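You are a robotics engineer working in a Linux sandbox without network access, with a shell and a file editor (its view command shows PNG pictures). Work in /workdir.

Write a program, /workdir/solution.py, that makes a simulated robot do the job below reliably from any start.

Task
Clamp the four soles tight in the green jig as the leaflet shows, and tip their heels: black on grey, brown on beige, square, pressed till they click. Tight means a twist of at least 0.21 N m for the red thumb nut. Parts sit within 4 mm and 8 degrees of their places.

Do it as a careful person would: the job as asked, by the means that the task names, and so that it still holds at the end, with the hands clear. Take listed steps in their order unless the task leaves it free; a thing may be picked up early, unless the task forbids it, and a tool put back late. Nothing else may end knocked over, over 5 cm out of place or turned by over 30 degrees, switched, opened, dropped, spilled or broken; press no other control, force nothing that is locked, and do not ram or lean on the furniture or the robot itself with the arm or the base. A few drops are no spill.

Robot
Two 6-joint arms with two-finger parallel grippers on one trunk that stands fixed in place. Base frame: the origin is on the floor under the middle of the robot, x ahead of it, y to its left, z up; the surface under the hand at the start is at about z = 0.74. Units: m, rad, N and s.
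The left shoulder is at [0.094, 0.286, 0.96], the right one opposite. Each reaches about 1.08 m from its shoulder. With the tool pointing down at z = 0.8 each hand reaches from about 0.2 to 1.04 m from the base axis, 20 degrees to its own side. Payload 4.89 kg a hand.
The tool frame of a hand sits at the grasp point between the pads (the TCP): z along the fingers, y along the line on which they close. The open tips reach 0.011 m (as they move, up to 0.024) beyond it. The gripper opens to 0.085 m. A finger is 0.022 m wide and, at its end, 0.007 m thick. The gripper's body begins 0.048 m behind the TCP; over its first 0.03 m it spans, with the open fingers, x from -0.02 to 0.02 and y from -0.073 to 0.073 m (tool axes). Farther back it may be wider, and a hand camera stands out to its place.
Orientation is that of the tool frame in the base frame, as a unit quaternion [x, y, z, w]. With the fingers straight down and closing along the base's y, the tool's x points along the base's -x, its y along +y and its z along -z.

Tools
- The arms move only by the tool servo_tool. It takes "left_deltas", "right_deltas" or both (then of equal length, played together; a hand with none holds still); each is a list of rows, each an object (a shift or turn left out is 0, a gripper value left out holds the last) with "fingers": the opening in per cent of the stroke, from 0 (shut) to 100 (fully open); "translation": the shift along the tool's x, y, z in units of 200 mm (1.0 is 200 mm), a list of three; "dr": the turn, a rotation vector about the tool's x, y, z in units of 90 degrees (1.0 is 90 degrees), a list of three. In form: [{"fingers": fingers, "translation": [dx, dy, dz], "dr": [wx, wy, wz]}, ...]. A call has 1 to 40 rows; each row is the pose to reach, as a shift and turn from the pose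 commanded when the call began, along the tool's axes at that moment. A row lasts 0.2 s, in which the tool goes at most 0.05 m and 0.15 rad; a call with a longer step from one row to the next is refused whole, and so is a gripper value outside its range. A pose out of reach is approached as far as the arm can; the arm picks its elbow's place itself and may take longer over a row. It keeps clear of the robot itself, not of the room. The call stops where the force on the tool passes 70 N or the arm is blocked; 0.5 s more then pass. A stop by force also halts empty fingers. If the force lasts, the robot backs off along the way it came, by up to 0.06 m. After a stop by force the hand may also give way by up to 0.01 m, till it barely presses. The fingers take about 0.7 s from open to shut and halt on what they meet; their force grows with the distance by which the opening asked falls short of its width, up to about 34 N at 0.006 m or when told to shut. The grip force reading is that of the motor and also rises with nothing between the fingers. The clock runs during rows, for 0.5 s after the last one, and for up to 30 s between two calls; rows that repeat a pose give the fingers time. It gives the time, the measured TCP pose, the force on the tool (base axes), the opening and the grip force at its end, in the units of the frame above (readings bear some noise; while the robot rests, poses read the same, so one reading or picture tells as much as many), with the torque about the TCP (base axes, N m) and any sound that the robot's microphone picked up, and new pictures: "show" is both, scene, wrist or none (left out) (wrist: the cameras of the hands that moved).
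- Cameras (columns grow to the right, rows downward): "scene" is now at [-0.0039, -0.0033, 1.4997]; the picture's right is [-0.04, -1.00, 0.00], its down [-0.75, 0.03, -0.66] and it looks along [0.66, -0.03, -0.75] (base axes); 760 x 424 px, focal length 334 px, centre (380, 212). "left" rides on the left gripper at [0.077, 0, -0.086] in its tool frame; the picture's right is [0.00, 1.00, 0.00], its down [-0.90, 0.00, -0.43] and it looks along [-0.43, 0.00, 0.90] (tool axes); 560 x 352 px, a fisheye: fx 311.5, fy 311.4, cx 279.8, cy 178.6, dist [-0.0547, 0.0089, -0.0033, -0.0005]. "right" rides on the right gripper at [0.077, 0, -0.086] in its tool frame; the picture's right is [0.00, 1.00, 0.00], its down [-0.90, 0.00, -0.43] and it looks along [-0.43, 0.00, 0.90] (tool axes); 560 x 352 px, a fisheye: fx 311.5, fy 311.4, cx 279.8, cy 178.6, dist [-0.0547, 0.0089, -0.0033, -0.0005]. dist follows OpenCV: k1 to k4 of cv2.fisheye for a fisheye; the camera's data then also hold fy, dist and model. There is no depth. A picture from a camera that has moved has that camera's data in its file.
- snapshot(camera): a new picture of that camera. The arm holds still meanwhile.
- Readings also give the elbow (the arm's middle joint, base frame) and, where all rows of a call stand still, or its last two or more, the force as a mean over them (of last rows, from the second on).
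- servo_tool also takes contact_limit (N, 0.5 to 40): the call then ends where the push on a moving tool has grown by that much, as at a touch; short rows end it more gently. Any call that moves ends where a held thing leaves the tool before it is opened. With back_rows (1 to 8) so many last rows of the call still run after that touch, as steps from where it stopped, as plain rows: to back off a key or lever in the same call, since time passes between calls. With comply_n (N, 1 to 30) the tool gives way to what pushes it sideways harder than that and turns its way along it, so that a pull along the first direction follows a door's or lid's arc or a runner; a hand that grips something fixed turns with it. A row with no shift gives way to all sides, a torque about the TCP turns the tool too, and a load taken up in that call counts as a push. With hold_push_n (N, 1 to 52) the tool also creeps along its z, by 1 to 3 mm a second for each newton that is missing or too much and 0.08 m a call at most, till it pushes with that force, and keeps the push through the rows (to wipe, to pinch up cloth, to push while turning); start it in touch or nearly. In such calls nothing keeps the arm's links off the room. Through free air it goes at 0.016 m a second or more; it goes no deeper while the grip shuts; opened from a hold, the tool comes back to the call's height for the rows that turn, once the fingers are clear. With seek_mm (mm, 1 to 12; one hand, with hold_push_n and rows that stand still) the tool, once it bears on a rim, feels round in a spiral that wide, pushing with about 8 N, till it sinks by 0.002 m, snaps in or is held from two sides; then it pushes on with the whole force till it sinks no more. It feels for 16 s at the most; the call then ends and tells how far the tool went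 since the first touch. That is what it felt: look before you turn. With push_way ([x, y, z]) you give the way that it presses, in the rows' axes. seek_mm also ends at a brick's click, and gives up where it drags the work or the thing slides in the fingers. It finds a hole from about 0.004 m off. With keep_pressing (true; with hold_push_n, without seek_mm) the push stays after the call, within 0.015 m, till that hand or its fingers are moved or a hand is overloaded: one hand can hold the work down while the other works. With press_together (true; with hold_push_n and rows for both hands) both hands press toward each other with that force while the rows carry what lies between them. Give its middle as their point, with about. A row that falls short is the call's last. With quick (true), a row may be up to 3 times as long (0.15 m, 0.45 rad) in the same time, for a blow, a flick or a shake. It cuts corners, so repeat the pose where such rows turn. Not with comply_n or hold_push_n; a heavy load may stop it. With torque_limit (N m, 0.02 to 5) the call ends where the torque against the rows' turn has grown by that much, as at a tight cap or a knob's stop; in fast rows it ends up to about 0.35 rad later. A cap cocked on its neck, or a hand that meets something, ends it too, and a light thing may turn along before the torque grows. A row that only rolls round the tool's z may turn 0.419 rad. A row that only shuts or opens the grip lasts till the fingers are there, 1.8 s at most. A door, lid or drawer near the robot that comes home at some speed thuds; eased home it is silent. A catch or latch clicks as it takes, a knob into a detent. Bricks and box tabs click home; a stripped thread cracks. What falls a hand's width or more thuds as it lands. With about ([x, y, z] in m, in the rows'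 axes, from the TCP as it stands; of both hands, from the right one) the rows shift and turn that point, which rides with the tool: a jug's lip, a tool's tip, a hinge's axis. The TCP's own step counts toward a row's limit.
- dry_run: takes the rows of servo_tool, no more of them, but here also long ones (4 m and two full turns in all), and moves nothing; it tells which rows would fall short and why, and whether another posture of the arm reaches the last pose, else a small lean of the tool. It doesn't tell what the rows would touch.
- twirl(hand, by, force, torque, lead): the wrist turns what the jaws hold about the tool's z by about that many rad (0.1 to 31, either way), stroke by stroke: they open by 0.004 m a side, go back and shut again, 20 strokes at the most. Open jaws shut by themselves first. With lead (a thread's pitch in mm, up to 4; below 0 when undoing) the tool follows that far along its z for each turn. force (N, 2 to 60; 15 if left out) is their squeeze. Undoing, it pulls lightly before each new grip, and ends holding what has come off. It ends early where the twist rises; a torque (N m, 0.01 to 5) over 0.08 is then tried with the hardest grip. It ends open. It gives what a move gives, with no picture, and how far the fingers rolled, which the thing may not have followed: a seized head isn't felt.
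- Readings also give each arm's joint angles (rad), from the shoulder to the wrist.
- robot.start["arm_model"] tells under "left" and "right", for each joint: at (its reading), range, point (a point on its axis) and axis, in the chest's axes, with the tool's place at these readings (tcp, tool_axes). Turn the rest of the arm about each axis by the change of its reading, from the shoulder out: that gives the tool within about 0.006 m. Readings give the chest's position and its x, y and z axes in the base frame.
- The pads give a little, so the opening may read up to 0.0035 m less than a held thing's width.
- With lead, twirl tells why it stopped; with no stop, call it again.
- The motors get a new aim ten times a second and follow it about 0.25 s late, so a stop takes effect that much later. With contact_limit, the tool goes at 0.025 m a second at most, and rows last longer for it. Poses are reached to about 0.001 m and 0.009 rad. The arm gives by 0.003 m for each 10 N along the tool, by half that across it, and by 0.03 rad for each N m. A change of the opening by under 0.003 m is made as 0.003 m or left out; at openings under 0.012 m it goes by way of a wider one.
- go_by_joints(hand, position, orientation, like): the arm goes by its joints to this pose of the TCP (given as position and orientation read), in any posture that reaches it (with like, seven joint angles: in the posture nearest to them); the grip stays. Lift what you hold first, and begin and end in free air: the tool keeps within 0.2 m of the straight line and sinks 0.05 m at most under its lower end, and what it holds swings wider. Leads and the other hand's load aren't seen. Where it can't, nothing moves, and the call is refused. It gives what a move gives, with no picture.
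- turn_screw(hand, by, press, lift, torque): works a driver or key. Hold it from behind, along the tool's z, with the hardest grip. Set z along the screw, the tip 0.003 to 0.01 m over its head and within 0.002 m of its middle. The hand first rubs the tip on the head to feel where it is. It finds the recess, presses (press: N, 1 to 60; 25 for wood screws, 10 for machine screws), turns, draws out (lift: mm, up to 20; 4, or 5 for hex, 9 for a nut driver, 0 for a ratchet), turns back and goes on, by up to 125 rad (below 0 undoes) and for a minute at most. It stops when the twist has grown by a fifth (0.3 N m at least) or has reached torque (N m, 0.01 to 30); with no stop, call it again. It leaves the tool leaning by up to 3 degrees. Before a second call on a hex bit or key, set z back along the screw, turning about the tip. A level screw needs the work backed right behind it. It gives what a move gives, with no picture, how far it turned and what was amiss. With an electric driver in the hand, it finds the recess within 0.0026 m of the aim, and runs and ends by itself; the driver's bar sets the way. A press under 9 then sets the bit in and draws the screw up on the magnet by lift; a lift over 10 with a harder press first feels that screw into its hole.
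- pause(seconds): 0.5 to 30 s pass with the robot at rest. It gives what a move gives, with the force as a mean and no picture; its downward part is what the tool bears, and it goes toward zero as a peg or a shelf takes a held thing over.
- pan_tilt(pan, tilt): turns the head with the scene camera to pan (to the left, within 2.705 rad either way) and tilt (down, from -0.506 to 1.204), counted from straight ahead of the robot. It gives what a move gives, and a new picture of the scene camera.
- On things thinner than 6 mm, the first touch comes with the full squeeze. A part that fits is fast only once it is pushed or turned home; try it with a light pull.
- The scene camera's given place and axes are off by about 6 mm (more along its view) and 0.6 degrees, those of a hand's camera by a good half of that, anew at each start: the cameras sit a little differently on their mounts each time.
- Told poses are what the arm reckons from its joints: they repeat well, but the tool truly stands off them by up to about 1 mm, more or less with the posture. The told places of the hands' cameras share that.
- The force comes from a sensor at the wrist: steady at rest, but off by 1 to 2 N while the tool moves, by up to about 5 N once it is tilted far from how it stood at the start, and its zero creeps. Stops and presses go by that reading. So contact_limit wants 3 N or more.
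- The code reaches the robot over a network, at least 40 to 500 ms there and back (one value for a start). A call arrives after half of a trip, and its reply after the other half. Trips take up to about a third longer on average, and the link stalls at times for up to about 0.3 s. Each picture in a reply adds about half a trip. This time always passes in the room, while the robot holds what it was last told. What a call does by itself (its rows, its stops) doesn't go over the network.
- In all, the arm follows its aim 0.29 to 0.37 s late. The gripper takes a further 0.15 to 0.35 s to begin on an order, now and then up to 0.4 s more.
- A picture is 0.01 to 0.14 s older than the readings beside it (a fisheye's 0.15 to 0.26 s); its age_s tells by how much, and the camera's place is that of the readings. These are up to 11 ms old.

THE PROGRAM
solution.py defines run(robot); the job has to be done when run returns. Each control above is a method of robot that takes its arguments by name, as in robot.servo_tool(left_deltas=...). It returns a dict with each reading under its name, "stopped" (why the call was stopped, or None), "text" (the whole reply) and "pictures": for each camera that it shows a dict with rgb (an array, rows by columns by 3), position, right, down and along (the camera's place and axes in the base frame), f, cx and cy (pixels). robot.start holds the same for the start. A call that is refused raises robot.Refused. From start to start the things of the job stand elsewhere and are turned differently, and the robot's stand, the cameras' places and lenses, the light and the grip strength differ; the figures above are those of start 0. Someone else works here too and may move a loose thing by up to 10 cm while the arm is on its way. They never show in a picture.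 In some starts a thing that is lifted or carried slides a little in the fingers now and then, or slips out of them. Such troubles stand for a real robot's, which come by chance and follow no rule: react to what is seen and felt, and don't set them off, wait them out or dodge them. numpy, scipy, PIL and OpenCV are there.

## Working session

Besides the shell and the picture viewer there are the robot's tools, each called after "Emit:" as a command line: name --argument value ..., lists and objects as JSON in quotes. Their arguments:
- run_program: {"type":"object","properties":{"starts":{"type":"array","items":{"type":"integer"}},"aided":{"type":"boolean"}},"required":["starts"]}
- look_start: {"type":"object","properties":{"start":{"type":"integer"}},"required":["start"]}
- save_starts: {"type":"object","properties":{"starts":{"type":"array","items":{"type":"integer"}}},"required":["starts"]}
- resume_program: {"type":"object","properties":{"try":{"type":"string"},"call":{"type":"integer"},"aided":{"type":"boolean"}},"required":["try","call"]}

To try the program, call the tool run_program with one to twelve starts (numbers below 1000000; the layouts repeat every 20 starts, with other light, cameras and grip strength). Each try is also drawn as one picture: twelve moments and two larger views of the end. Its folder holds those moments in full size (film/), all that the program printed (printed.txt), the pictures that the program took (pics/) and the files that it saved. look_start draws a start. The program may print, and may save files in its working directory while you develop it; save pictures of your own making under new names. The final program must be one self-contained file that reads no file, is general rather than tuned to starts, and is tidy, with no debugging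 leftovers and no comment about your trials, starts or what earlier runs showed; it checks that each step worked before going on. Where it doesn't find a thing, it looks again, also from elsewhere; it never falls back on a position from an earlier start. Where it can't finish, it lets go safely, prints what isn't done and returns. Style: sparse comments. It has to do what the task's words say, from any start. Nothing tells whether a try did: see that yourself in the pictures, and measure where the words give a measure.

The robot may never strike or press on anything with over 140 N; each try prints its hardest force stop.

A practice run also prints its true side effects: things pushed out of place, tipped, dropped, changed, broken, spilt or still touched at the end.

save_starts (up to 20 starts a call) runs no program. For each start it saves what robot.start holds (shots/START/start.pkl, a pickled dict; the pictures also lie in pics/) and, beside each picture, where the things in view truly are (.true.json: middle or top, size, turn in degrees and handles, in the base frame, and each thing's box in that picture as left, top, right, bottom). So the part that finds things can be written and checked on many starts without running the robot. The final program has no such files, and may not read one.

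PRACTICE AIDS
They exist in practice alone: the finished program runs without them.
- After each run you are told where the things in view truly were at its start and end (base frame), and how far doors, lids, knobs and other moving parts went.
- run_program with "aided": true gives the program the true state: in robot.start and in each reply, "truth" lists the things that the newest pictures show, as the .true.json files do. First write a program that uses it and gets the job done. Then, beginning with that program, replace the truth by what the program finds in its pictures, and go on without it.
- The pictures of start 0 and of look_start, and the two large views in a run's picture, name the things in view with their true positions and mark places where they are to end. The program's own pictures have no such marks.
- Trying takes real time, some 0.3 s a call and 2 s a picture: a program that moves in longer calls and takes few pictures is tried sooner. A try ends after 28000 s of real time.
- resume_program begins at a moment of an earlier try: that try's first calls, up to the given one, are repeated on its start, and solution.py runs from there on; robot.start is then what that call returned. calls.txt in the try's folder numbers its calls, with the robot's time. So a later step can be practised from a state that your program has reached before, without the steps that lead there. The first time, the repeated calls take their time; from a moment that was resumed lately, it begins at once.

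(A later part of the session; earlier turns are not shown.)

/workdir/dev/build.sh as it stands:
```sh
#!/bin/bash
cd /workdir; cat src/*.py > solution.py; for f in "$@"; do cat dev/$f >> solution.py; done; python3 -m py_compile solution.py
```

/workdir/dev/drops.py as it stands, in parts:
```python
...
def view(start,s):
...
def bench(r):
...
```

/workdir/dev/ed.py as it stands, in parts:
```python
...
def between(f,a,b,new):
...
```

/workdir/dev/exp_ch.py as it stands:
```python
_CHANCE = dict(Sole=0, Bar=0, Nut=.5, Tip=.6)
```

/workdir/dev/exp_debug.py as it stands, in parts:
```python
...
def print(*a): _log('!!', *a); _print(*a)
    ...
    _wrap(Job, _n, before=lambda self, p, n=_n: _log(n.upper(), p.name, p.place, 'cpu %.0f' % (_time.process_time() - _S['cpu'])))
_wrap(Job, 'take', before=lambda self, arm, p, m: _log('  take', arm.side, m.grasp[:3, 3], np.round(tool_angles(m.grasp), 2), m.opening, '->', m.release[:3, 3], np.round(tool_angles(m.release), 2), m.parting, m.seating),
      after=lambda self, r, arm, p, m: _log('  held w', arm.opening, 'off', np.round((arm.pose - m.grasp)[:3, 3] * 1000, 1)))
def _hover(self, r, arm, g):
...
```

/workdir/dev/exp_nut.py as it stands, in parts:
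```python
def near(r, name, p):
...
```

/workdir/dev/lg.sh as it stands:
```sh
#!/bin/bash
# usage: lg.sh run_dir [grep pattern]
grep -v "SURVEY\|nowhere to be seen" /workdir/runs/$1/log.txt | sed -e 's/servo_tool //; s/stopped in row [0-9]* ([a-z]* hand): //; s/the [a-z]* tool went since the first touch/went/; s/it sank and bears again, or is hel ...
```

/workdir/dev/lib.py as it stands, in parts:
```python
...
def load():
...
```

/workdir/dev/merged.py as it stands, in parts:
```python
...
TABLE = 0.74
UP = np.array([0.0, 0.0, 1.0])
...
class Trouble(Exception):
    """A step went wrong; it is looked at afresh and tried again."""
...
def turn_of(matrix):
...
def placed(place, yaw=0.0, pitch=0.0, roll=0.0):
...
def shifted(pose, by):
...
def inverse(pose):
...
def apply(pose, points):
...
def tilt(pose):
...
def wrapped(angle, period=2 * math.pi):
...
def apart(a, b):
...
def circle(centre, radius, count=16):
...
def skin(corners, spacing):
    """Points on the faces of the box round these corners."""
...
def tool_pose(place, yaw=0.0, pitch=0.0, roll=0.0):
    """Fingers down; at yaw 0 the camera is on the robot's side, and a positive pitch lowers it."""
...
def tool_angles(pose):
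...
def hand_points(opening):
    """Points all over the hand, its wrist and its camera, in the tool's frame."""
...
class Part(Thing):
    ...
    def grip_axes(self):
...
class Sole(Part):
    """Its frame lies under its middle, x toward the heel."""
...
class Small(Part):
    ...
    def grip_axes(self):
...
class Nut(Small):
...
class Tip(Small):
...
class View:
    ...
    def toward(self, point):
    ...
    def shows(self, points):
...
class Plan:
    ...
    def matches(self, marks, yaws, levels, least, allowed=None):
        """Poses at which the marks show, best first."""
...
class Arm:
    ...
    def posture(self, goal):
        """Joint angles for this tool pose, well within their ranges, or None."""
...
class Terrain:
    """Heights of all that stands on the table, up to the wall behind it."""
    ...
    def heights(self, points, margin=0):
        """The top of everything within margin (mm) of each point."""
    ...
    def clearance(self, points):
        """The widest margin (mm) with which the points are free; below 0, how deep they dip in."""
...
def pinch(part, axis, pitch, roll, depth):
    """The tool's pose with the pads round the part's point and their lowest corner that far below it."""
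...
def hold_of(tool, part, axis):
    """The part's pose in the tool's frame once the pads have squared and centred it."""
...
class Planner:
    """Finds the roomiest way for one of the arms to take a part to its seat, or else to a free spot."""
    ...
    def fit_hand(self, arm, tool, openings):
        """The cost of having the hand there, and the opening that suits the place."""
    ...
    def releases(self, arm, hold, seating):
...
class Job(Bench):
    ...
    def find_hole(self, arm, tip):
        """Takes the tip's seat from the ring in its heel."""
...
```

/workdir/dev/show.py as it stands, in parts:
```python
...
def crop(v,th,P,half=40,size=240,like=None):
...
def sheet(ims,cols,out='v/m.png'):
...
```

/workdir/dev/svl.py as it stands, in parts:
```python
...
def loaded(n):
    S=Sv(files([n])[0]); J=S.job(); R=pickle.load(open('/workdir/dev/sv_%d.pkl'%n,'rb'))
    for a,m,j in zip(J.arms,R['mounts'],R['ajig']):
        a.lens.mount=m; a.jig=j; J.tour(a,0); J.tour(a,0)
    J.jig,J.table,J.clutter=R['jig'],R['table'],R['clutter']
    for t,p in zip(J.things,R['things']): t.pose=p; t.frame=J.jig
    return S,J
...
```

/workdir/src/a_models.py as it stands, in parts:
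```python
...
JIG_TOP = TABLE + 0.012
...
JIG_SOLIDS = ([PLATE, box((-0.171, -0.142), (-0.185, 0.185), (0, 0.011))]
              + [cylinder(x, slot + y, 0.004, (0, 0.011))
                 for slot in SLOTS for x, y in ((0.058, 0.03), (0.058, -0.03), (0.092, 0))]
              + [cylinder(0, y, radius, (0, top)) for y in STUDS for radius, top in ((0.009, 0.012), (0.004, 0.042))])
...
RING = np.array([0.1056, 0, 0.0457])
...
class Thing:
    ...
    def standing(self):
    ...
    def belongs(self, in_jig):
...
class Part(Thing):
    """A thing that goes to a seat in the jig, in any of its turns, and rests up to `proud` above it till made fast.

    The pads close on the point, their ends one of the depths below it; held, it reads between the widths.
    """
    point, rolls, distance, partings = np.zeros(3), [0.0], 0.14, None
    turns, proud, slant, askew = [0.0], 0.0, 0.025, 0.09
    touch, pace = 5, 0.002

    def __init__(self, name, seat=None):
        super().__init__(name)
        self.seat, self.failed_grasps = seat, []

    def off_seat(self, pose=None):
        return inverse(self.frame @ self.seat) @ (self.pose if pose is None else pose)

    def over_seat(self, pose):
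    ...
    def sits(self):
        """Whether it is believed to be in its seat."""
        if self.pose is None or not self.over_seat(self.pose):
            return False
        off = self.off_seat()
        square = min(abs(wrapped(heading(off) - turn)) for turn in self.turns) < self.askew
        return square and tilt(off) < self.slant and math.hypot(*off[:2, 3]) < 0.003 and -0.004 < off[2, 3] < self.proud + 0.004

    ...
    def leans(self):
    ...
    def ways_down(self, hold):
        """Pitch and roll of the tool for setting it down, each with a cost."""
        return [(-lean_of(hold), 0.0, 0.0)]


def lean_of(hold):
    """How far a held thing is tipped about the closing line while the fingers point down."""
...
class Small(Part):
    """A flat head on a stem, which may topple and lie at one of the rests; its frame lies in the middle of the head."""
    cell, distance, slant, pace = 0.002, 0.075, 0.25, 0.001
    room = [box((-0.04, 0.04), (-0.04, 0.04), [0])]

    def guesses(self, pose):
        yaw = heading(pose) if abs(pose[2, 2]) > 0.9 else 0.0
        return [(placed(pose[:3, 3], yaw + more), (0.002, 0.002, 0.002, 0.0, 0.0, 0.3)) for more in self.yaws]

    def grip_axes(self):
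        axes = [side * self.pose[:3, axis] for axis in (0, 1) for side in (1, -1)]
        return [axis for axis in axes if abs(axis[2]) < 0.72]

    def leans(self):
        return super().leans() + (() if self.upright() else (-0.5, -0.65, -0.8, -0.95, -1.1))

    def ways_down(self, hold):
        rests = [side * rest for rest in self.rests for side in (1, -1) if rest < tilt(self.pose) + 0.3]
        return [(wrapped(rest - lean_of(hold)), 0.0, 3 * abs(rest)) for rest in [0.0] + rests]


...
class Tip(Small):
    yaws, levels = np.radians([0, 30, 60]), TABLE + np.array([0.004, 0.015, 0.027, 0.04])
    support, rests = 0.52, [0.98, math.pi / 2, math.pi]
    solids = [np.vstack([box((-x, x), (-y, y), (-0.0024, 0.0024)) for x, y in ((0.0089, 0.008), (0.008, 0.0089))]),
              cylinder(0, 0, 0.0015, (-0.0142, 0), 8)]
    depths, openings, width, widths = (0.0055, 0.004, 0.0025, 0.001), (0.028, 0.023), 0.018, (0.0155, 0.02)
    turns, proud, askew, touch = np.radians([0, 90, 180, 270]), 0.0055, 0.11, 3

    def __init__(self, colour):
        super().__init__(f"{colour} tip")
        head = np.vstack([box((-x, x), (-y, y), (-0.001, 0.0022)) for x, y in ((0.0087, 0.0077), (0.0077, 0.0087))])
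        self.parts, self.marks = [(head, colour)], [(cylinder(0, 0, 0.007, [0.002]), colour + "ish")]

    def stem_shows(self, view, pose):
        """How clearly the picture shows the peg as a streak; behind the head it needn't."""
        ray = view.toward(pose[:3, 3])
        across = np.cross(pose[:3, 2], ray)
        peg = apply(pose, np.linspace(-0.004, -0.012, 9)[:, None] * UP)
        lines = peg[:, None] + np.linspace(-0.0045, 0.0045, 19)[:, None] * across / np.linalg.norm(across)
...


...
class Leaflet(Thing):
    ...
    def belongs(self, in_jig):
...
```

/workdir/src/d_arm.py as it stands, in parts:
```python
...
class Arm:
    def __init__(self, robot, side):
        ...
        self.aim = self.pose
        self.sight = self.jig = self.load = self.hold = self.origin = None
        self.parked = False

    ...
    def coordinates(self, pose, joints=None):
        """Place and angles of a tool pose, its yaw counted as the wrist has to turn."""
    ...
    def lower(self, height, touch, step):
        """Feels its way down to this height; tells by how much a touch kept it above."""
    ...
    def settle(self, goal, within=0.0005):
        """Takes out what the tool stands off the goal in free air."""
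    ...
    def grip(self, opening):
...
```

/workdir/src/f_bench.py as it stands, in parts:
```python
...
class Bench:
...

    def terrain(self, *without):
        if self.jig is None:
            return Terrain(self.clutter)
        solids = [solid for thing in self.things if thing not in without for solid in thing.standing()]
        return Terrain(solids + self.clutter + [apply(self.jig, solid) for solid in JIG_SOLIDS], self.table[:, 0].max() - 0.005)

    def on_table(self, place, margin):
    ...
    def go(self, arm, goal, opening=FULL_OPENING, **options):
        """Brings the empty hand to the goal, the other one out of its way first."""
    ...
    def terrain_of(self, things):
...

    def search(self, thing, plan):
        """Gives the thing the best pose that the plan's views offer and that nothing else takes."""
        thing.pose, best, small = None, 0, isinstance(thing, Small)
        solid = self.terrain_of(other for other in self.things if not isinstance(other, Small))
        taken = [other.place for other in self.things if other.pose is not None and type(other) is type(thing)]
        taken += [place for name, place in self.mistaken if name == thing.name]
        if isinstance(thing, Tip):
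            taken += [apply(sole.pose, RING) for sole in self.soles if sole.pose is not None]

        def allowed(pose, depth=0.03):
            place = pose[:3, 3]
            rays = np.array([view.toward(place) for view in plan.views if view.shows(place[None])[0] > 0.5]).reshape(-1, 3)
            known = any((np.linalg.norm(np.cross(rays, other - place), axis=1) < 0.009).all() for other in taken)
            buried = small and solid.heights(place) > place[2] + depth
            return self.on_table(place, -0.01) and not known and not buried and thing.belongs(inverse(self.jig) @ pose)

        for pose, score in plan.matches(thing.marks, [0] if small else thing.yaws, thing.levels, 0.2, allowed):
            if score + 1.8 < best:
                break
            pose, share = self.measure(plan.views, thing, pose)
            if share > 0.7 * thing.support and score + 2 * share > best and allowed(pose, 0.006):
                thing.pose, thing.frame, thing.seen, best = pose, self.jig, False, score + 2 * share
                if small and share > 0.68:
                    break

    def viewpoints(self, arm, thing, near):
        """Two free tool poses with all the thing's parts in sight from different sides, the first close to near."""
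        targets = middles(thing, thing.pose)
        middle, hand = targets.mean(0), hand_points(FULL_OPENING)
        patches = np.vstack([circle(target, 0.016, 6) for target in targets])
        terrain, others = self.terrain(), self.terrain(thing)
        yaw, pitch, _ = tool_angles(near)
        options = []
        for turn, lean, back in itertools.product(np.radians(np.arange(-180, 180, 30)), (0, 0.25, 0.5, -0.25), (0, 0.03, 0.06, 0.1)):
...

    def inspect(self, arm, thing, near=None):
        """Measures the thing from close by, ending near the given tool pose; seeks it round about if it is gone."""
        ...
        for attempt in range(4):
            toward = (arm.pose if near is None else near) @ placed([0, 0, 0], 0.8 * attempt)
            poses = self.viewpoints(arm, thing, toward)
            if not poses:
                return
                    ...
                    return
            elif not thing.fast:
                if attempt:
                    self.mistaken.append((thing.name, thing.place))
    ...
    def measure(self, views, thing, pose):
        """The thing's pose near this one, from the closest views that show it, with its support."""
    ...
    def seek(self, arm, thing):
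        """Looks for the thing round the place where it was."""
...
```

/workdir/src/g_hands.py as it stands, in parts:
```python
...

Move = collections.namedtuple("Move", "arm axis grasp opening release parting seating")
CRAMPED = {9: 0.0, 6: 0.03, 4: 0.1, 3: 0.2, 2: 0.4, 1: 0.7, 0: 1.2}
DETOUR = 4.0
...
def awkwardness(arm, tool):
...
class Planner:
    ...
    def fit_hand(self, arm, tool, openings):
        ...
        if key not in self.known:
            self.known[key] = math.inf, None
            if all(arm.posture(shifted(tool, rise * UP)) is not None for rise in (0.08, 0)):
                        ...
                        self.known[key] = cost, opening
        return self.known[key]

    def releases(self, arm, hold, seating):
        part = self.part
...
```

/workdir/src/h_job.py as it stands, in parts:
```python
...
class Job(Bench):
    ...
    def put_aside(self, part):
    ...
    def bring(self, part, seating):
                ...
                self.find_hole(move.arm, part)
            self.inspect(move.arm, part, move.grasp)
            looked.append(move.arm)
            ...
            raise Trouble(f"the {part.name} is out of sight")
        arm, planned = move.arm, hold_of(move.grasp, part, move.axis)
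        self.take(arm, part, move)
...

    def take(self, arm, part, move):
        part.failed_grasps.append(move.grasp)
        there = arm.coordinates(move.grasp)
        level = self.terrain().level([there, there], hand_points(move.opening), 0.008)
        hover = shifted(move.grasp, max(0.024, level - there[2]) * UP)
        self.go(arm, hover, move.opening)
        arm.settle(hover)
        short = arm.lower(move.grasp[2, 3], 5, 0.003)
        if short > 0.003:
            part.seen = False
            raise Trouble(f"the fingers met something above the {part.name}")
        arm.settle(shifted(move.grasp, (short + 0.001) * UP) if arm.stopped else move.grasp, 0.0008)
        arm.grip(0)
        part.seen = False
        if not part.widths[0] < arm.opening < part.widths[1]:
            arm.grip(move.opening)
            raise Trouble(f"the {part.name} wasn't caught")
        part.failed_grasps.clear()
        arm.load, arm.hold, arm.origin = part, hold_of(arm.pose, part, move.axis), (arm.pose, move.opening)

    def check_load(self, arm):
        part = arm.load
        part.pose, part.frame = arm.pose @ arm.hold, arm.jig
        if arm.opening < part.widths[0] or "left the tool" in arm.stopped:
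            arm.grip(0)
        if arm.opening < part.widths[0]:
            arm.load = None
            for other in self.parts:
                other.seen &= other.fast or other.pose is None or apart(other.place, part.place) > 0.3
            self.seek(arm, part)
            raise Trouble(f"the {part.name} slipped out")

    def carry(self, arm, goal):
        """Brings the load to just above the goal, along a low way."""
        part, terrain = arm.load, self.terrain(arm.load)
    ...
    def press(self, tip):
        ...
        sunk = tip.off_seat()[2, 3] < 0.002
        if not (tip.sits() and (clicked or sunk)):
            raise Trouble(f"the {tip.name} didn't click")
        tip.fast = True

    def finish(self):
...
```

```bash
cd /workdir && cat > dev/t.py <<'EOF'
from svl import *
S,J=loaded(405)
for p in J.soles+[J.bar]+J.nuts: p.pose=J.jig@p.seat
for t in J.tips[1:]: t.pose=None
t=J.tips[0]; t.pose=placed([.357,0,.7424],0.3,roll=np.pi); J.find_hole(None,t)
P=Planner(J,t); print(P.spots)
arm=J.arms[0]
for ax in t.grip_axes():
  for pitch in (.45,.6,-.95,-1.1):
    for depth in (.0025,.001):
        tool=pinch(t,ax,pitch,0,depth)
        c=P.fit_hand(arm,tool,t.openings)
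        pts=apply(tool,np.vstack([hand_points(.028),hand_points(.018)]))
        line='yaw %.1f p %.2f d %.4f ik %s low %.1f cost %s :'%(tool_angles(tool)[0],pitch,depth,arm.posture(tool) is not None,(pts[:,2].min()-TABLE)*1000,c[0])
        for more,rel,seats in P.releases(arm,hold_of(tool,t,ax),True):
            if -rel[2,2]>.35 and more<10 and not seats:
                pts=apply(rel,np.vstack([hand_points(.028),hand_points(.018)]))
                line+=' [%.1f %.2f %d %.0f]'%(*tool_angles(rel)[:2],arm.posture(rel) is not None,(pts[:,2].min()-TABLE)*1000)
        print(line[:200])
  break
EOF
python3 dev/t.py
```

```text
[(array([ 0.36, -0.  ,  0.74]), np.float64(0.0)), (array([ 0.36, -0.  ,  0.74]), np.float64(1.0471975511965976)), (array([ 0.36, -0.  ,  0.74]), np.float64(-1.0471975511965976)), (array([ 0.36, -0.  ,  0.74]), np.float64(2.0943951023931953)), (array([ 0.36, -0.  ,  0.74]), np.float64(-2.0943951023931953)), (array([ 0.31, -0.  ,  0.74]), np.float64(0.0)), (array([ 0.31, -0.  ,  0.74]), np.float64(1.0471975511965976)), (array([ 0.31, -0.  ,  0.74]), np.float64(-1.0471975511965976)), (array([ 0.31, -0.  ,  0.74]), np.float64(2.0943951023931953)), (array([ 0.31, -0.  ,  0.74]), np.float64(-2.0943951023931953))]
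yaw -1.3 p 0.45 d 0.0025 ik True low -0.1 cost 3.700019073486546 : [0.0 -1.12 1 -10] [1.0 -1.12 1 -10] [-1.0 -1.12 1 -10] [2.1 -1.12 0 -10] [-2.1 -1.12 1 -10] [0.0 -1.12 1 -10] [1.0 -1.12 1 -10] [-1.0
yaw -1.3 p 0.45 d 0.0010 ik True low 1.4 cost 0.0 : [0.0 -1.12 1 -11] [1.0 -1.12 1 -11] [-1.0 -1.12 1 -11] [2.1 -1.12 0 -11] [-2.1 -1.12 1 -11] [0.0 -1.12 1 -11] [1.0 -1.12 1 -11] [-1.0 -1.12 1 -11] [
yaw -1.3 p 0.60 d 0.0025 ik True low -0.1 cost 3.700019073486324 : [0.0 -0.97 1 -9] [1.0 -0.97 1 -9] [-1.0 -0.97 1 -9] [2.1 -0.97 0 -9] [-2.1 -0.97 1 -9] [0.0 -0.97 1 -9] [1.0 -0.97 1 -9] [-1.0 -0.97 
yaw -1.3 p 0.60 d 0.0010 ik True low 1.4 cost 0.0 : [0.0 -0.97 1 -9] [1.0 -0.97 1 -9] [-1.0 -0.97 1 -9] [2.1 -0.97 0 -9] [-2.1 -0.97 1 -9] [0.0 -0.97 1 -9] [1.0 -0.97 1 -9] [-1.0 -0.97 1 -9] [2.1 -0.9
yaw -1.3 p -0.95 d 0.0025 ik True low -0.1 cost 3.700019073486324 : [0.0 1.21 0 -56] [0.0 0.62 1 -4] [1.0 1.21 1 -56] [1.0 0.62 1 -4] [-1.0 1.21 0 -56] [-1.0 0.62 1 -4] [2.1 1.21 0 -56] [2.1 0.62 1 -4
yaw -1.3 p -0.95 d 0.0010 ik True low 1.4 cost 0.0 : [0.0 1.21 0 -57] [0.0 0.62 1 -4] [1.0 1.21 1 -57] [1.0 0.62 1 -4] [-1.0 1.21 0 -57] [-1.0 0.62 1 -4] [2.1 1.21 0 -57] [2.1 0.62 1 -4] [-2.1 1.21 1 
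yaw -1.3 p -1.10 d 0.0025 ik True low -0.1 cost 3.700019073486324 : [0.0 1.06 0 -35] [0.0 0.47 1 -2] [1.0 1.06 1 -35] [1.0 0.47 1 -2] [-1.0 1.06 0 -35] [-1.0 0.47 1 -2] [2.1 1.06 0 -35] [2.1 0.47 1 -2
yaw -1.3 p -1.10 d 0.0010 ik True low 1.4 cost 0.0 : [0.0 1.06 0 -36] [0.0 0.47 1 -1] [1.0 1.06 1 -36] [1.0 0.47 1 -1] [-1.0 1.06 0 -36] [-1.0 0.47 1 -1] [2.1 1.06 0 -36] [2.1 0.47 1 -1] [-2.1 1.06 1 
```

```bash
cd /workdir && cat > dev/odd.py <<'EOF'
from svl import *
def odd(run):
    return pickle.load(open('/workdir/runs/%s/odd.pkl'%run,'rb'))
def thing(name):
    return {'black tip':lambda:Tip('black'),'brown tip':lambda:Tip('brown'),'red nut':lambda:Nut(0),'clamp bar':Bar}.get(name,lambda:Sole(*name.split()[:2],0))()
if __name__=='__main__':
    d=odd(sys.argv[1]); ims=[]
    for i,s in enumerate(d['shots']):
        print(i,s['name'],s['views'][0]['call'],'%.2f'%s['q'],s['pose'][:3,3])
        if sys.argv[2:] and str(i) not in sys.argv[2:]: continue
        th=thing(s['name']); half=45 if isinstance(th,Small) else 200
        for x in s['views']:
            v=view(d['start'],x); ims+=[raw(v,s['pose'][:3,3],half,240),crop(v,th,s['pose'],half)]
    sheet(ims[:24],4)
EOF
python3 dev/odd.py 027_start432 0 1 2 3; dev/lg.sh 027_start432 "saw.*tip.*seat" 150
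```

```text
0 red nut 149 0.00 [0.98 0.45 0.76]
1 brown tip 654 0.52 [0.82 0.01 0.81]
2 brown tip 659 0.23 [ 0.89 -0.09  0.75]
3 brown tip 664 0.46 [ 0.97 -0.04  0.8 ]
4 brown tip 669 0.18 [ 0.92 -0.18  0.75]
5 brown tip 695 0.16 [0.88 0.69 0.77]
6 brown tip 700 0.17 [0.87 0.66 0.76]
[606 2241s] saw brown tip q0.74 [0.823 0.1023 0.8063] yaw 1 tilt 0.0 moved 2.6 seat [0.2 -0.7 5.7] 0.4 
[616 2270s] saw brown tip q0.74 [0.8229 0.1023 0.8007] yaw 2 tilt 0.0 moved 5.6 seat [-0. -0. 0.2] 1.2 
[655 2386s] saw brown tip q0.52 [0.8237 0.0107 0.806] yaw 91 tilt 0.0 moved 2.1 seat [0. 2.9 5.7] 0.6 
```

View /workdir/v/m.png

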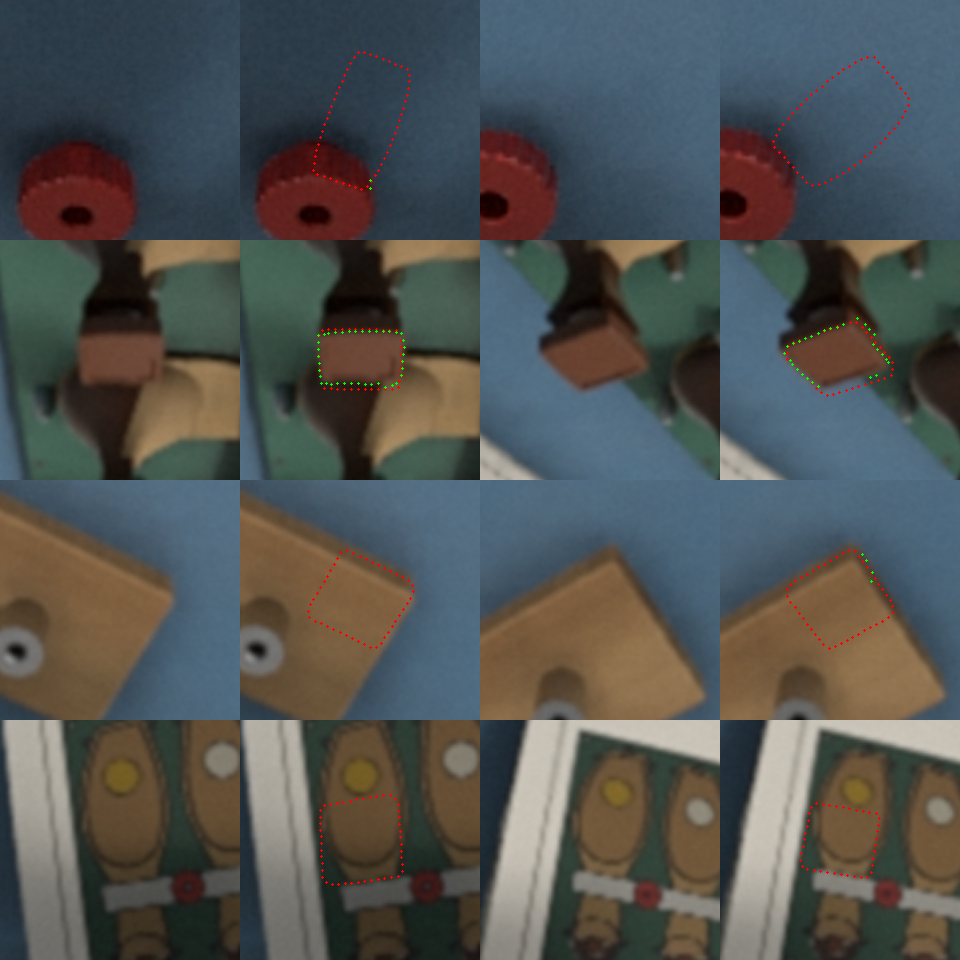

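```bash
cd /workdir
python3 - <<'EOF'
import sys; sys.path.insert(0,'/workdir/dev'); from ed import *
# models
sub('a_models.py','turns, proud, slant, askew = [0.0], 0.0, 0.025, 0.09','turns, proud, play, slant, askew = [0.0], 0.0, 0.003, 0.025, 0.09')
sub('a_models.py','math.hypot(*off[:2, 3]) < 0.003 and','math.hypot(*off[:2, 3]) < self.play and')
sub('a_models.py','cell, distance, slant, pace = 0.002, 0.075, 0.25, 0.001','cell, distance, play, slant, pace = 0.002, 0.075, 0.004, 0.33, 0.001')
sub('a_models.py','''        return [(placed(pose[:3, 3], yaw + more), (0.002, 0.002, 0.002, 0.0, 0.0, 0.3)) for more in self.yaws]
''','''        return [(placed(pose[:3, 3], yaw + more), (0.002, 0.002, 0.002, lean, lean, 0.3))
                for lean in (0.0, 0.1)[:1 + self.over_seat(pose)] for more in self.yaws]
''')
sub('a_models.py','''        rests = [side * rest for rest in self.rests for side in (1, -1) if rest < tilt(self.pose) + 0.3]
        return [(wrapped(rest - lean_of(hold)), 0.0, 3 * abs(rest)) for rest in [0.0] + rests]
''','''        rests = [side * rest for rest in self.rests for side in (1, -1) if rest < tilt(self.pose) + 0.3]
        return [(wrapped(rest - lean_of(hold)), 3 * abs(rest)) for rest in [0.0] + rests]
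''')
sub('a_models.py','''        """Pitch and roll of the tool for setting it down, each with a cost."""
        return [(-lean_of(hold), 0.0, 0.0)]''','''        """Pitches of the tool for setting it down, each with a cost."""
        return [(-lean_of(hold), 0.0)]''')
sub('a_models.py','support, rests = 0.52, [0.98, math.pi / 2, math.pi]','support, rests = 0.52, [0.98, 1.45, math.pi / 2, math.pi]')
# bench
between('f_bench.py','    def search(self, thing, plan):','    def viewpoints(','''    def search(self, thing, plan):
        """Gives the thing the best pose that the plan's views offer and that nothing else takes."""
        thing.pose, best, small = None, 0, isinstance(thing, Small)
        ground, slopes = self.terrain(*self.nuts, *self.tips, clutter=False), self.terrain_of([self.leaflet, self.other_leaflet])
        taken = [other.place for other in self.things if other.pose is not None and type(other) is type(thing)]
        taken += [place for name, place in self.mistaken if name == thing.name]
        if isinstance(thing, Tip):
            taken += [apply(sole.pose, RING) for sole in self.soles if sole.pose is not None]

        def allowed(pose, slack=0.03):
            place = pose[:3, 3]
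            rays = np.array([view.toward(place) for view in plan.views if view.shows(place[None])[0] > 0.5]).reshape(-1, 3)
            known = any((np.linalg.norm(np.cross(rays, other - place), axis=1) < 0.009).all() for other in taken)
            grounded = not small or (ground.heights(place) - slack < place[2] < ground.heights(place, 9) + 0.018 + slack
                                     and slopes.heights(place) < TABLE + 0.015)
            return self.on_table(place, -0.01) and grounded and not known and thing.belongs(inverse(self.jig) @ pose)

        if small and thing.seat is not None and thing.frame is not None:
            seat = thing.frame @ thing.seat @ placed(thing.proud * UP)
            pose, share = self.measure(plan.views, thing, seat)
            if share > thing.support and thing.over_seat(pose):
                thing.pose, thing.seen = pose, False
                return
        for pose, score in plan.matches(thing.marks, [0] if small else thing.yaws, thing.levels, 0.2, allowed):
            if score + 1.8 < best:
                break
            pose, share = self.measure(plan.views, thing, pose)
            if share > 0.7 * thing.support and score + 2 * share > best and allowed(pose, 0.006):
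                thing.pose, thing.frame, thing.seen, best = pose, self.jig, False, score + 2 * share
                if small and share > 0.68:
                    break

''')
sub('f_bench.py','''    def terrain(self, *without):
        if self.jig is None:
            return Terrain(self.clutter)
        solids = [solid for thing in self.things if thing not in without for solid in thing.standing()]
        return Terrain(solids + self.clutter + [apply(self.jig, solid) for solid in JIG_SOLIDS], self.table[:, 0].max() - 0.005)
''','''    def terrain(self, *without, clutter=True):
        if self.jig is None:
            return Terrain(self.clutter)
        solids = [solid for thing in self.things if thing not in without for solid in thing.standing()]
        solids += [apply(self.jig, solid) for solid in JIG_SOLIDS] + self.clutter * clutter
        return Terrain(solids, self.table[:, 0].max() - 0.005)
''')
sub('f_bench.py','''    def viewpoints(self, arm, thing, near):
        """Two free tool poses with all the thing's parts in sight from different sides, the first close to near."""''','''    def viewpoints(self, arm, thing, yaw, pitch):
        """Two free tool poses with all the thing's parts in sight from different sides, the first near these angles."""''')
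sub('f_bench.py','''        yaw, pitch, _ = tool_angles(near)
        options''','''        options''')
sub('f_bench.py','''            toward = (arm.pose if near is None else near) @ placed([0, 0, 0], 0.8 * attempt)
            poses = self.viewpoints(arm, thing, toward)
''','''            yaw, pitch = (tool_angles(arm.pose)[0], 0.0) if near is None else tool_angles(near)[:2]
            poses = self.viewpoints(arm, thing, yaw + 0.8 * attempt, pitch)
''')
sub('f_bench.py','''            elif not thing.fast:
                if attempt:''','''            elif not thing.fast and (attempt or share < 0.7 * thing.support):
                if attempt > 1:''')
# planner
between('g_hands.py','    def releases(self',None,'''    def releases(self, arm, grasp, seating):
        """Tool poses for letting go, each with a cost and whether the part is then in its seat."""
        part, hold = self.part, hold_of(grasp.tool, self.part, grasp.axis)
        for turn in part.turns if seating and grasp.square else ():
            yield 0.0, arm.jig @ part.seat @ placed(part.proud * UP, turn) @ inverse(hold), True
        for pitch, cost in part.ways_down(hold) if grasp.square else [(tool_angles(grasp.tool)[1], 0.0)]:
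            tool = tool_pose([0, 0, 0], 0, pitch)
            lowest = apply(tool @ hold, np.vstack(part.solids))[:, 2].min()
            fall = max(0.0, lowest + 0.0012 - apply(tool, hand_points(part.width))[:, 2].min())
            for spot, yaw in self.spots if fall < 0.015 else ():
                tool = tool_pose([0, 0, 0], yaw, pitch)
                yield DETOUR + cost + 100 * fall, shifted(tool, spot - np.r_[(tool @ hold)[:2, 3], lowest - fall]), False

    def square_grasps(self):
        part = self.part
        for axis, pitch, roll, (rank, depth) in itertools.product(part.grip_axes(), part.leans(), part.rolls, enumerate(part.depths)):
            yield 0.3 * rank, Grasp(pinch(part, axis, pitch, roll, depth), axis, part.openings, True)

    def rough_grasps(self):
        """Any hold on a small part that lies too cramped for a square one."""
        points = np.vstack(self.part.standing()) - self.part.place
        for axis in circle(np.zeros(3), 1, 16):
            opening = round(2 * np.abs(points @ axis).max() + 0.005, 3)
            for pitch, aside, rise in itertools.product((0, 0.3, -0.3), (0, 0.005, -0.005, 0.009, -0.009), (0.002, 0.006, 0.01)):
                tool = pinch(self.part, axis, pitch, 0, -points[:, 2].min() - rise) @ placed([aside, 0, 0])
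                yield 60 * (abs(aside) + rise), Grasp(tool, axis, (opening,), False)

    def best(self, seating, favourite=None):
        move = self.choose(self.square_grasps(), seating, favourite)
        if move is None and isinstance(self.part, Small):
            move = self.choose(self.rough_grasps(), False, favourite)
        if move is None:
            raise Trouble(f"the {self.part.name} can't be got at")
        return move

    def choose(self, grasps, seating, favourite):
        part, options, best, least = self.part, [], None, math.inf
        for cost, grasp in grasps:
            cost += 0.4 * sum(np.abs((grasp.tool - failed) * [1, 1, 1, 25]).max() < 0.1 for failed in part.failed_grasps)
            options += [(cost + awkwardness(arm, grasp.tool) - 0.5 * (arm is favourite), arm, grasp) for arm in self.bench.arms]
        for cost, arm, grasp in sorted(options, key=lambda option: option[0]):
            if cost + DETOUR * (not seating) - 0.15 > least:
                break
            cramped, opening = self.fit_hand(arm, grasp.tool, grasp.openings)
            if opening is None:
                continue
            releases = [(cost + cramped + more + awkwardness(arm, release) + 0.1 * np.linalg.norm(turn_of(inverse(grasp.tool) @ release)),
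                         release, seats) for more, release, seats in self.releases(arm, grasp, seating) if -release[2, 2] > 0.35]
            for total, release, seats in sorted(releases, key=lambda option: option[0]):
                if total >= least:
                    break
                cramped, parting = self.fit_hand(arm, release, part.partings or grasp.openings)
                if total + cramped < least:
                    best, least = Move(arm, grasp, opening, release, parting, seats), total + cramped
        return best
''')
sub('g_hands.py','Move = collections.namedtuple("Move", "arm axis grasp opening release parting seating")','''Grasp = collections.namedtuple("Grasp", "tool axis openings square")
Move = collections.namedtuple("Move", "arm grasp opening release parting seating")''')
between('g_hands.py','            self.known[key] = math.inf, None','        return self.known[key]','''            best = math.inf, None
            for rank, opening in enumerate(openings):
                room = self.terrain.clearance(apply(tool, np.vstack([hand_points(opening), hand_points(self.part.width)])))
                cost = 0.25 * rank + CRAMPED.get(room, 1.5 - 2 * room)
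                if room > -4 and cost < best[0]:
                    best = cost, opening
            able = best[1] and all(arm.posture(shifted(tool, rise * UP)) is not None for rise in (0.08, 0))
            self.known[key] = best if able else (math.inf, None)
''')
# job
sub('h_job.py','self.inspect(move.arm, part, move.grasp)','self.inspect(move.arm, part, move.grasp.tool)')
sub('h_job.py','hold_of(move.grasp, part, move.axis)','hold_of(move.grasp.tool, part, move.grasp.axis)')
between('h_job.py','    def take(self','    def carry(','''    def take(self, arm, part, move):
        tool, axis, _, square = move.grasp
        part.failed_grasps.append(tool)
        there = arm.coordinates(tool)
        level = self.terrain().level([there, there], hand_points(move.opening), 0.008)
        hover = shifted(tool, max(0.024, level - there[2]) * UP)
        self.go(arm, hover, move.opening)
        arm.settle(hover)
        short = arm.lower(tool[2, 3], 5, 0.003)
        part.seen = False
        if short > 0.003:
            raise Trouble(f"the fingers met something above the {part.name}")
        arm.settle(shifted(tool, (short + 0.001) * UP) if arm.stopped else tool, 0.0008)
        arm.grip(0)
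        arm.least, most = part.widths if square else (0.001, move.opening)
        if not arm.least < arm.opening < most:
            arm.grip(move.opening)
            raise Trouble(f"the {part.name} wasn't caught")
        part.failed_grasps.clear()
        arm.load, arm.hold, arm.origin = part, hold_of(arm.pose, part, axis), (arm.pose, move.opening)

    def check_load(self, arm):
        part = arm.load
        part.pose, part.frame = arm.pose @ arm.hold, arm.jig
        if arm.opening < arm.least or "left the tool" in arm.stopped:
            arm.grip(0)
        if arm.opening < arm.least:
            arm.load = None
            for other in self.parts:
                other.seen &= other.fast or other.pose is None or apart(other.place, part.place) > 0.3
            self.seek(arm, part)
            raise Trouble(f"the {part.name} slipped out")

''')
sub('d_arm.py','self.sight = self.jig = self.load = self.hold = self.origin = None','self.sight = self.jig = self.load = self.hold = self.least = self.origin = None')
sub('h_job.py','''        if not (tip.sits() and (clicked or sunk)):
            raise''','''        if not (tip.sits() and (clicked or sunk)):
            if tip.sits() and self.tries[self.press, tip] % 2 == 0:
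                self.put_aside(tip)
            raise''')
s=open('/workdir/dev/exp_debug.py').read()
s=s.replace("m.grasp[:3, 3], np.round(tool_angles(m.grasp), 2), m.opening,","m.grasp.tool[:3, 3], np.round(tool_angles(m.grasp.tool), 2), m.opening, '' if m.grasp.square else 'ROUGH',").replace("(arm.pose - m.grasp)","(arm.pose - m.grasp.tool)")
open('/workdir/dev/exp_debug.py','w').write(s)
EOF
cat > dev/tdrop.py <<'EOF'
from svl import *
import multiprocessing as mp
# random dropped tips round the finished jig: how many can be got at, and in how many moves they are seated
def one(seed):
    cv2.setNumThreads(1); rng=np.random.default_rng(seed)
    S,J=loaded(400+seed%20)
    for p in J.soles+[J.bar]+J.nuts: p.pose=J.jig@p.seat
    for t in J.tips: t.pose=None
    out=[]; T=J.terrain()
    for k in range(6):
        t=J.tips[k%4]; J.find_hole(None,t)
        while True:
            tl=rng.choice([.98,np.pi/2,np.pi],p=[.35,.1,.55])
            P=placed(J.jig[:3,3]+[rng.uniform(-.05,.25),rng.uniform(-.35,.25),0],rng.uniform(0,7),tl)@placed([0,0,0],rng.uniform(0,7)*(tl>3))
            pts=apply(P,np.vstack([skin(s,.002) for s in t.solids])); g=T.heights(pts,1)
            if np.ptp(g)<.001 and g.max()<JIG_TOP+.001: break
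        P=shifted(P,(g.max()-apply(P,np.vstack(t.solids))[:,2].min())*UP); t.pose=P; t.frame=J.jig
        line='%s t%.0f:'%((P[:3,3]-J.jig[:3,3])[:2].round(3),np.degrees(tl)); t0=time.time()
        for n in range(5):
            try: m=Planner(J,t).best(True)
            except Trouble: line+=' FAIL'; break
            room=J.terrain(t).clearance(apply(m.grasp.tool,hand_points(m.opening)))
            line+=' %s%.2f>%.2f(%.1f)'%('' if m.grasp.square else 'R',tool_angles(m.grasp.tool)[1],tool_angles(m.release)[1],room)
            if m.seating: line+=' OK'; break
            t.pose=m.release@hold_of(m.grasp.tool,t,m.grasp.axis)
            if abs(tilt(t.pose)-1.45)<.05: t.pose=placed(t.place,rng.uniform(0,7),rng.choice([.98,np.pi/2]))
            t.pose=shifted(t.pose,(TABLE-np.vstack(t.standing())[:,2].min())*UP)
        t.pose=None; out.append(line+' %.0fs'%(time.time()-t0))
    return '\n'.join(out)
with mp.Pool(2) as p:
    for r in p.imap(one,range(int(sys.argv[1]),int(sys.argv[2]))): print(r,flush=True)
EOF
export OMP_NUM_THREADS=1 OPENBLAS_NUM_THREADS=1; time python3 dev/tdrop.py 0 6
```

```text
[ 0.03 -0.33] t180: -1.10>0.47(9.0) -0.95>0.62(9.0) OK 9s
[0.13 0.09] t180: 0.45>-1.12(4.0) -1.10>0.47(9.0) OK 9s
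[0.25 0.24] t90: 0.45>0.57(0.0) -1.10>0.47(9.0) OK 6s
[ 0.02 -0.32] t180: -1.10>0.47(6.0) -1.10>0.47(1.0) OK 11s
[ 0.12 -0.17] t56: -0.80>0.18(2.0) OK 4s
[ 0.06 -0.29] t180: -1.10>0.47(9.0) -1.10>0.47(1.0) OK 10s
[ 0.23 -0.26] t180: -1.10>0.47(9.0) -1.10>0.47(1.0) OK 8s
[ 0.19 -0.23] t180: 0.45>-1.12(1.0) -1.10>0.47(9.0) OK 7s
[0.15 0.2 ] t56: 0.15>1.13(9.0) OK 3s
[ 0.2  -0.25] t56: -0.80>0.18(4.0) OK 2s
[ 0.11 -0.23] t56: -0.50>0.48(-1.1) OK 2s
[ 0.06 -0.1 ] t56: -0.50>0.48(4.0) OK 5s
[ 0.01 -0.32] t180: -1.10>0.47(9.0) -0.95>0.62(9.0) OK 9s
[0.13 0.15] t180: -0.80>0.77(4.0) -0.95>0.62(9.0) OK 9s
[ 0.11 -0.22] t56: -0.65>0.33(4.0) OK 4s
[0.13 0.11] t180: -1.10>0.47(0.0) -0.95>0.62(9.0) OK 9s
[0.04 0.21] t56: -0.65>0.33(1.0) OK 2s
[ 0.11 -0.35] t90: -0.95>0.62(-0.3) OK 4s
[ 0.09 -0.25] t90: -0.95>0.62(6.0) OK 4s
[0.09 0.11] t180: R-0.00>0.00(4.0) -1.10>0.47(9.0) -1.10>0.47(1.0) OK 12s
[0.04 0.1 ] t180: 0.30>0.30(-3.7) -1.10>0.47(9.0) -0.95>0.62(9.0) OK 11s
[0.15 0.06] t180: 0.45>-1.12(9.0) -1.10>0.47(9.0) OK 8s
[ 0.21 -0.29] t180: -1.10>0.47(6.0) -0.95>0.62(9.0) OK 5s
[ 0.12 -0.11] t56: R0.00>0.00(3.0) -0.95>0.03(9.0) OK 4s
[0.1  0.24] t180: -0.80>0.77(9.0) -0.95>0.62(9.0) OK 7s
[ 0.19 -0.24] t90: 0.15>0.74(6.0) -0.95>0.03(9.0) OK 5s
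[ 0.09 -0.09] t180: 0.45>-1.12(6.0) -1.10>0.47(9.0) OK 5s
[0.1  0.23] t180: -0.80>0.77(9.0) -0.95>0.62(9.0) OK 8s
[0.14 0.21] t180: -0.95>0.74(9.0) -0.95>0.03(9.0) OK 8s
[ 0.09 -0.22] t180: -0.95>0.74(9.0) -0.95>0.03(9.0) OK 9s
[ 0.07 -0.32] t90: 0.45>-1.12(9.0) 0.00>-0.00(9.0) OK 2s
[ 0.1  -0.21] t180: R0.00>0.00(1.0) -1.10>0.47(9.0) -0.95>0.62(9.0) OK 16s
[ 0.09 -0.22] t180: -0.95>0.74(4.0) -1.10>0.47(9.0) OK 10s
[ 0.19 -0.23] t90: 0.15>-0.44(0.0) -0.95>0.03(9.0) OK 7s
[0.16 0.02] t90: -0.30>0.29(4.0) -0.95>0.03(9.0) OK 6s
[ 0.19 -0.26] t180: -0.80>0.77(3.0) -1.10>0.47(1.0) OK 8s
real	2m22.904s
user	4m2.719s
sys	0m2.254s
```

```bash
cd /workdir && python3 - <<'EOF'
import sys; sys.path.insert(0,'/workdir/dev'); from ed import *
sub('a_models.py','    touch, pace = 5, 0.002\n','    touch, pace, graze = 5, 0.002, 4\n')
sub('a_models.py','cell, distance, play, slant, pace = 0.002, 0.075, 0.004, 0.33, 0.001','cell, distance, play, slant, pace, graze = 0.002, 0.075, 0.004, 0.33, 0.001, 1.5')
sub('g_hands.py','if room > -4 and cost < best[0]:','if room > -self.part.graze and cost < best[0]:')
EOF
dev/build.sh exp_debug.py exp_ch.py exp_slip.py
```

```text
(no output)
```

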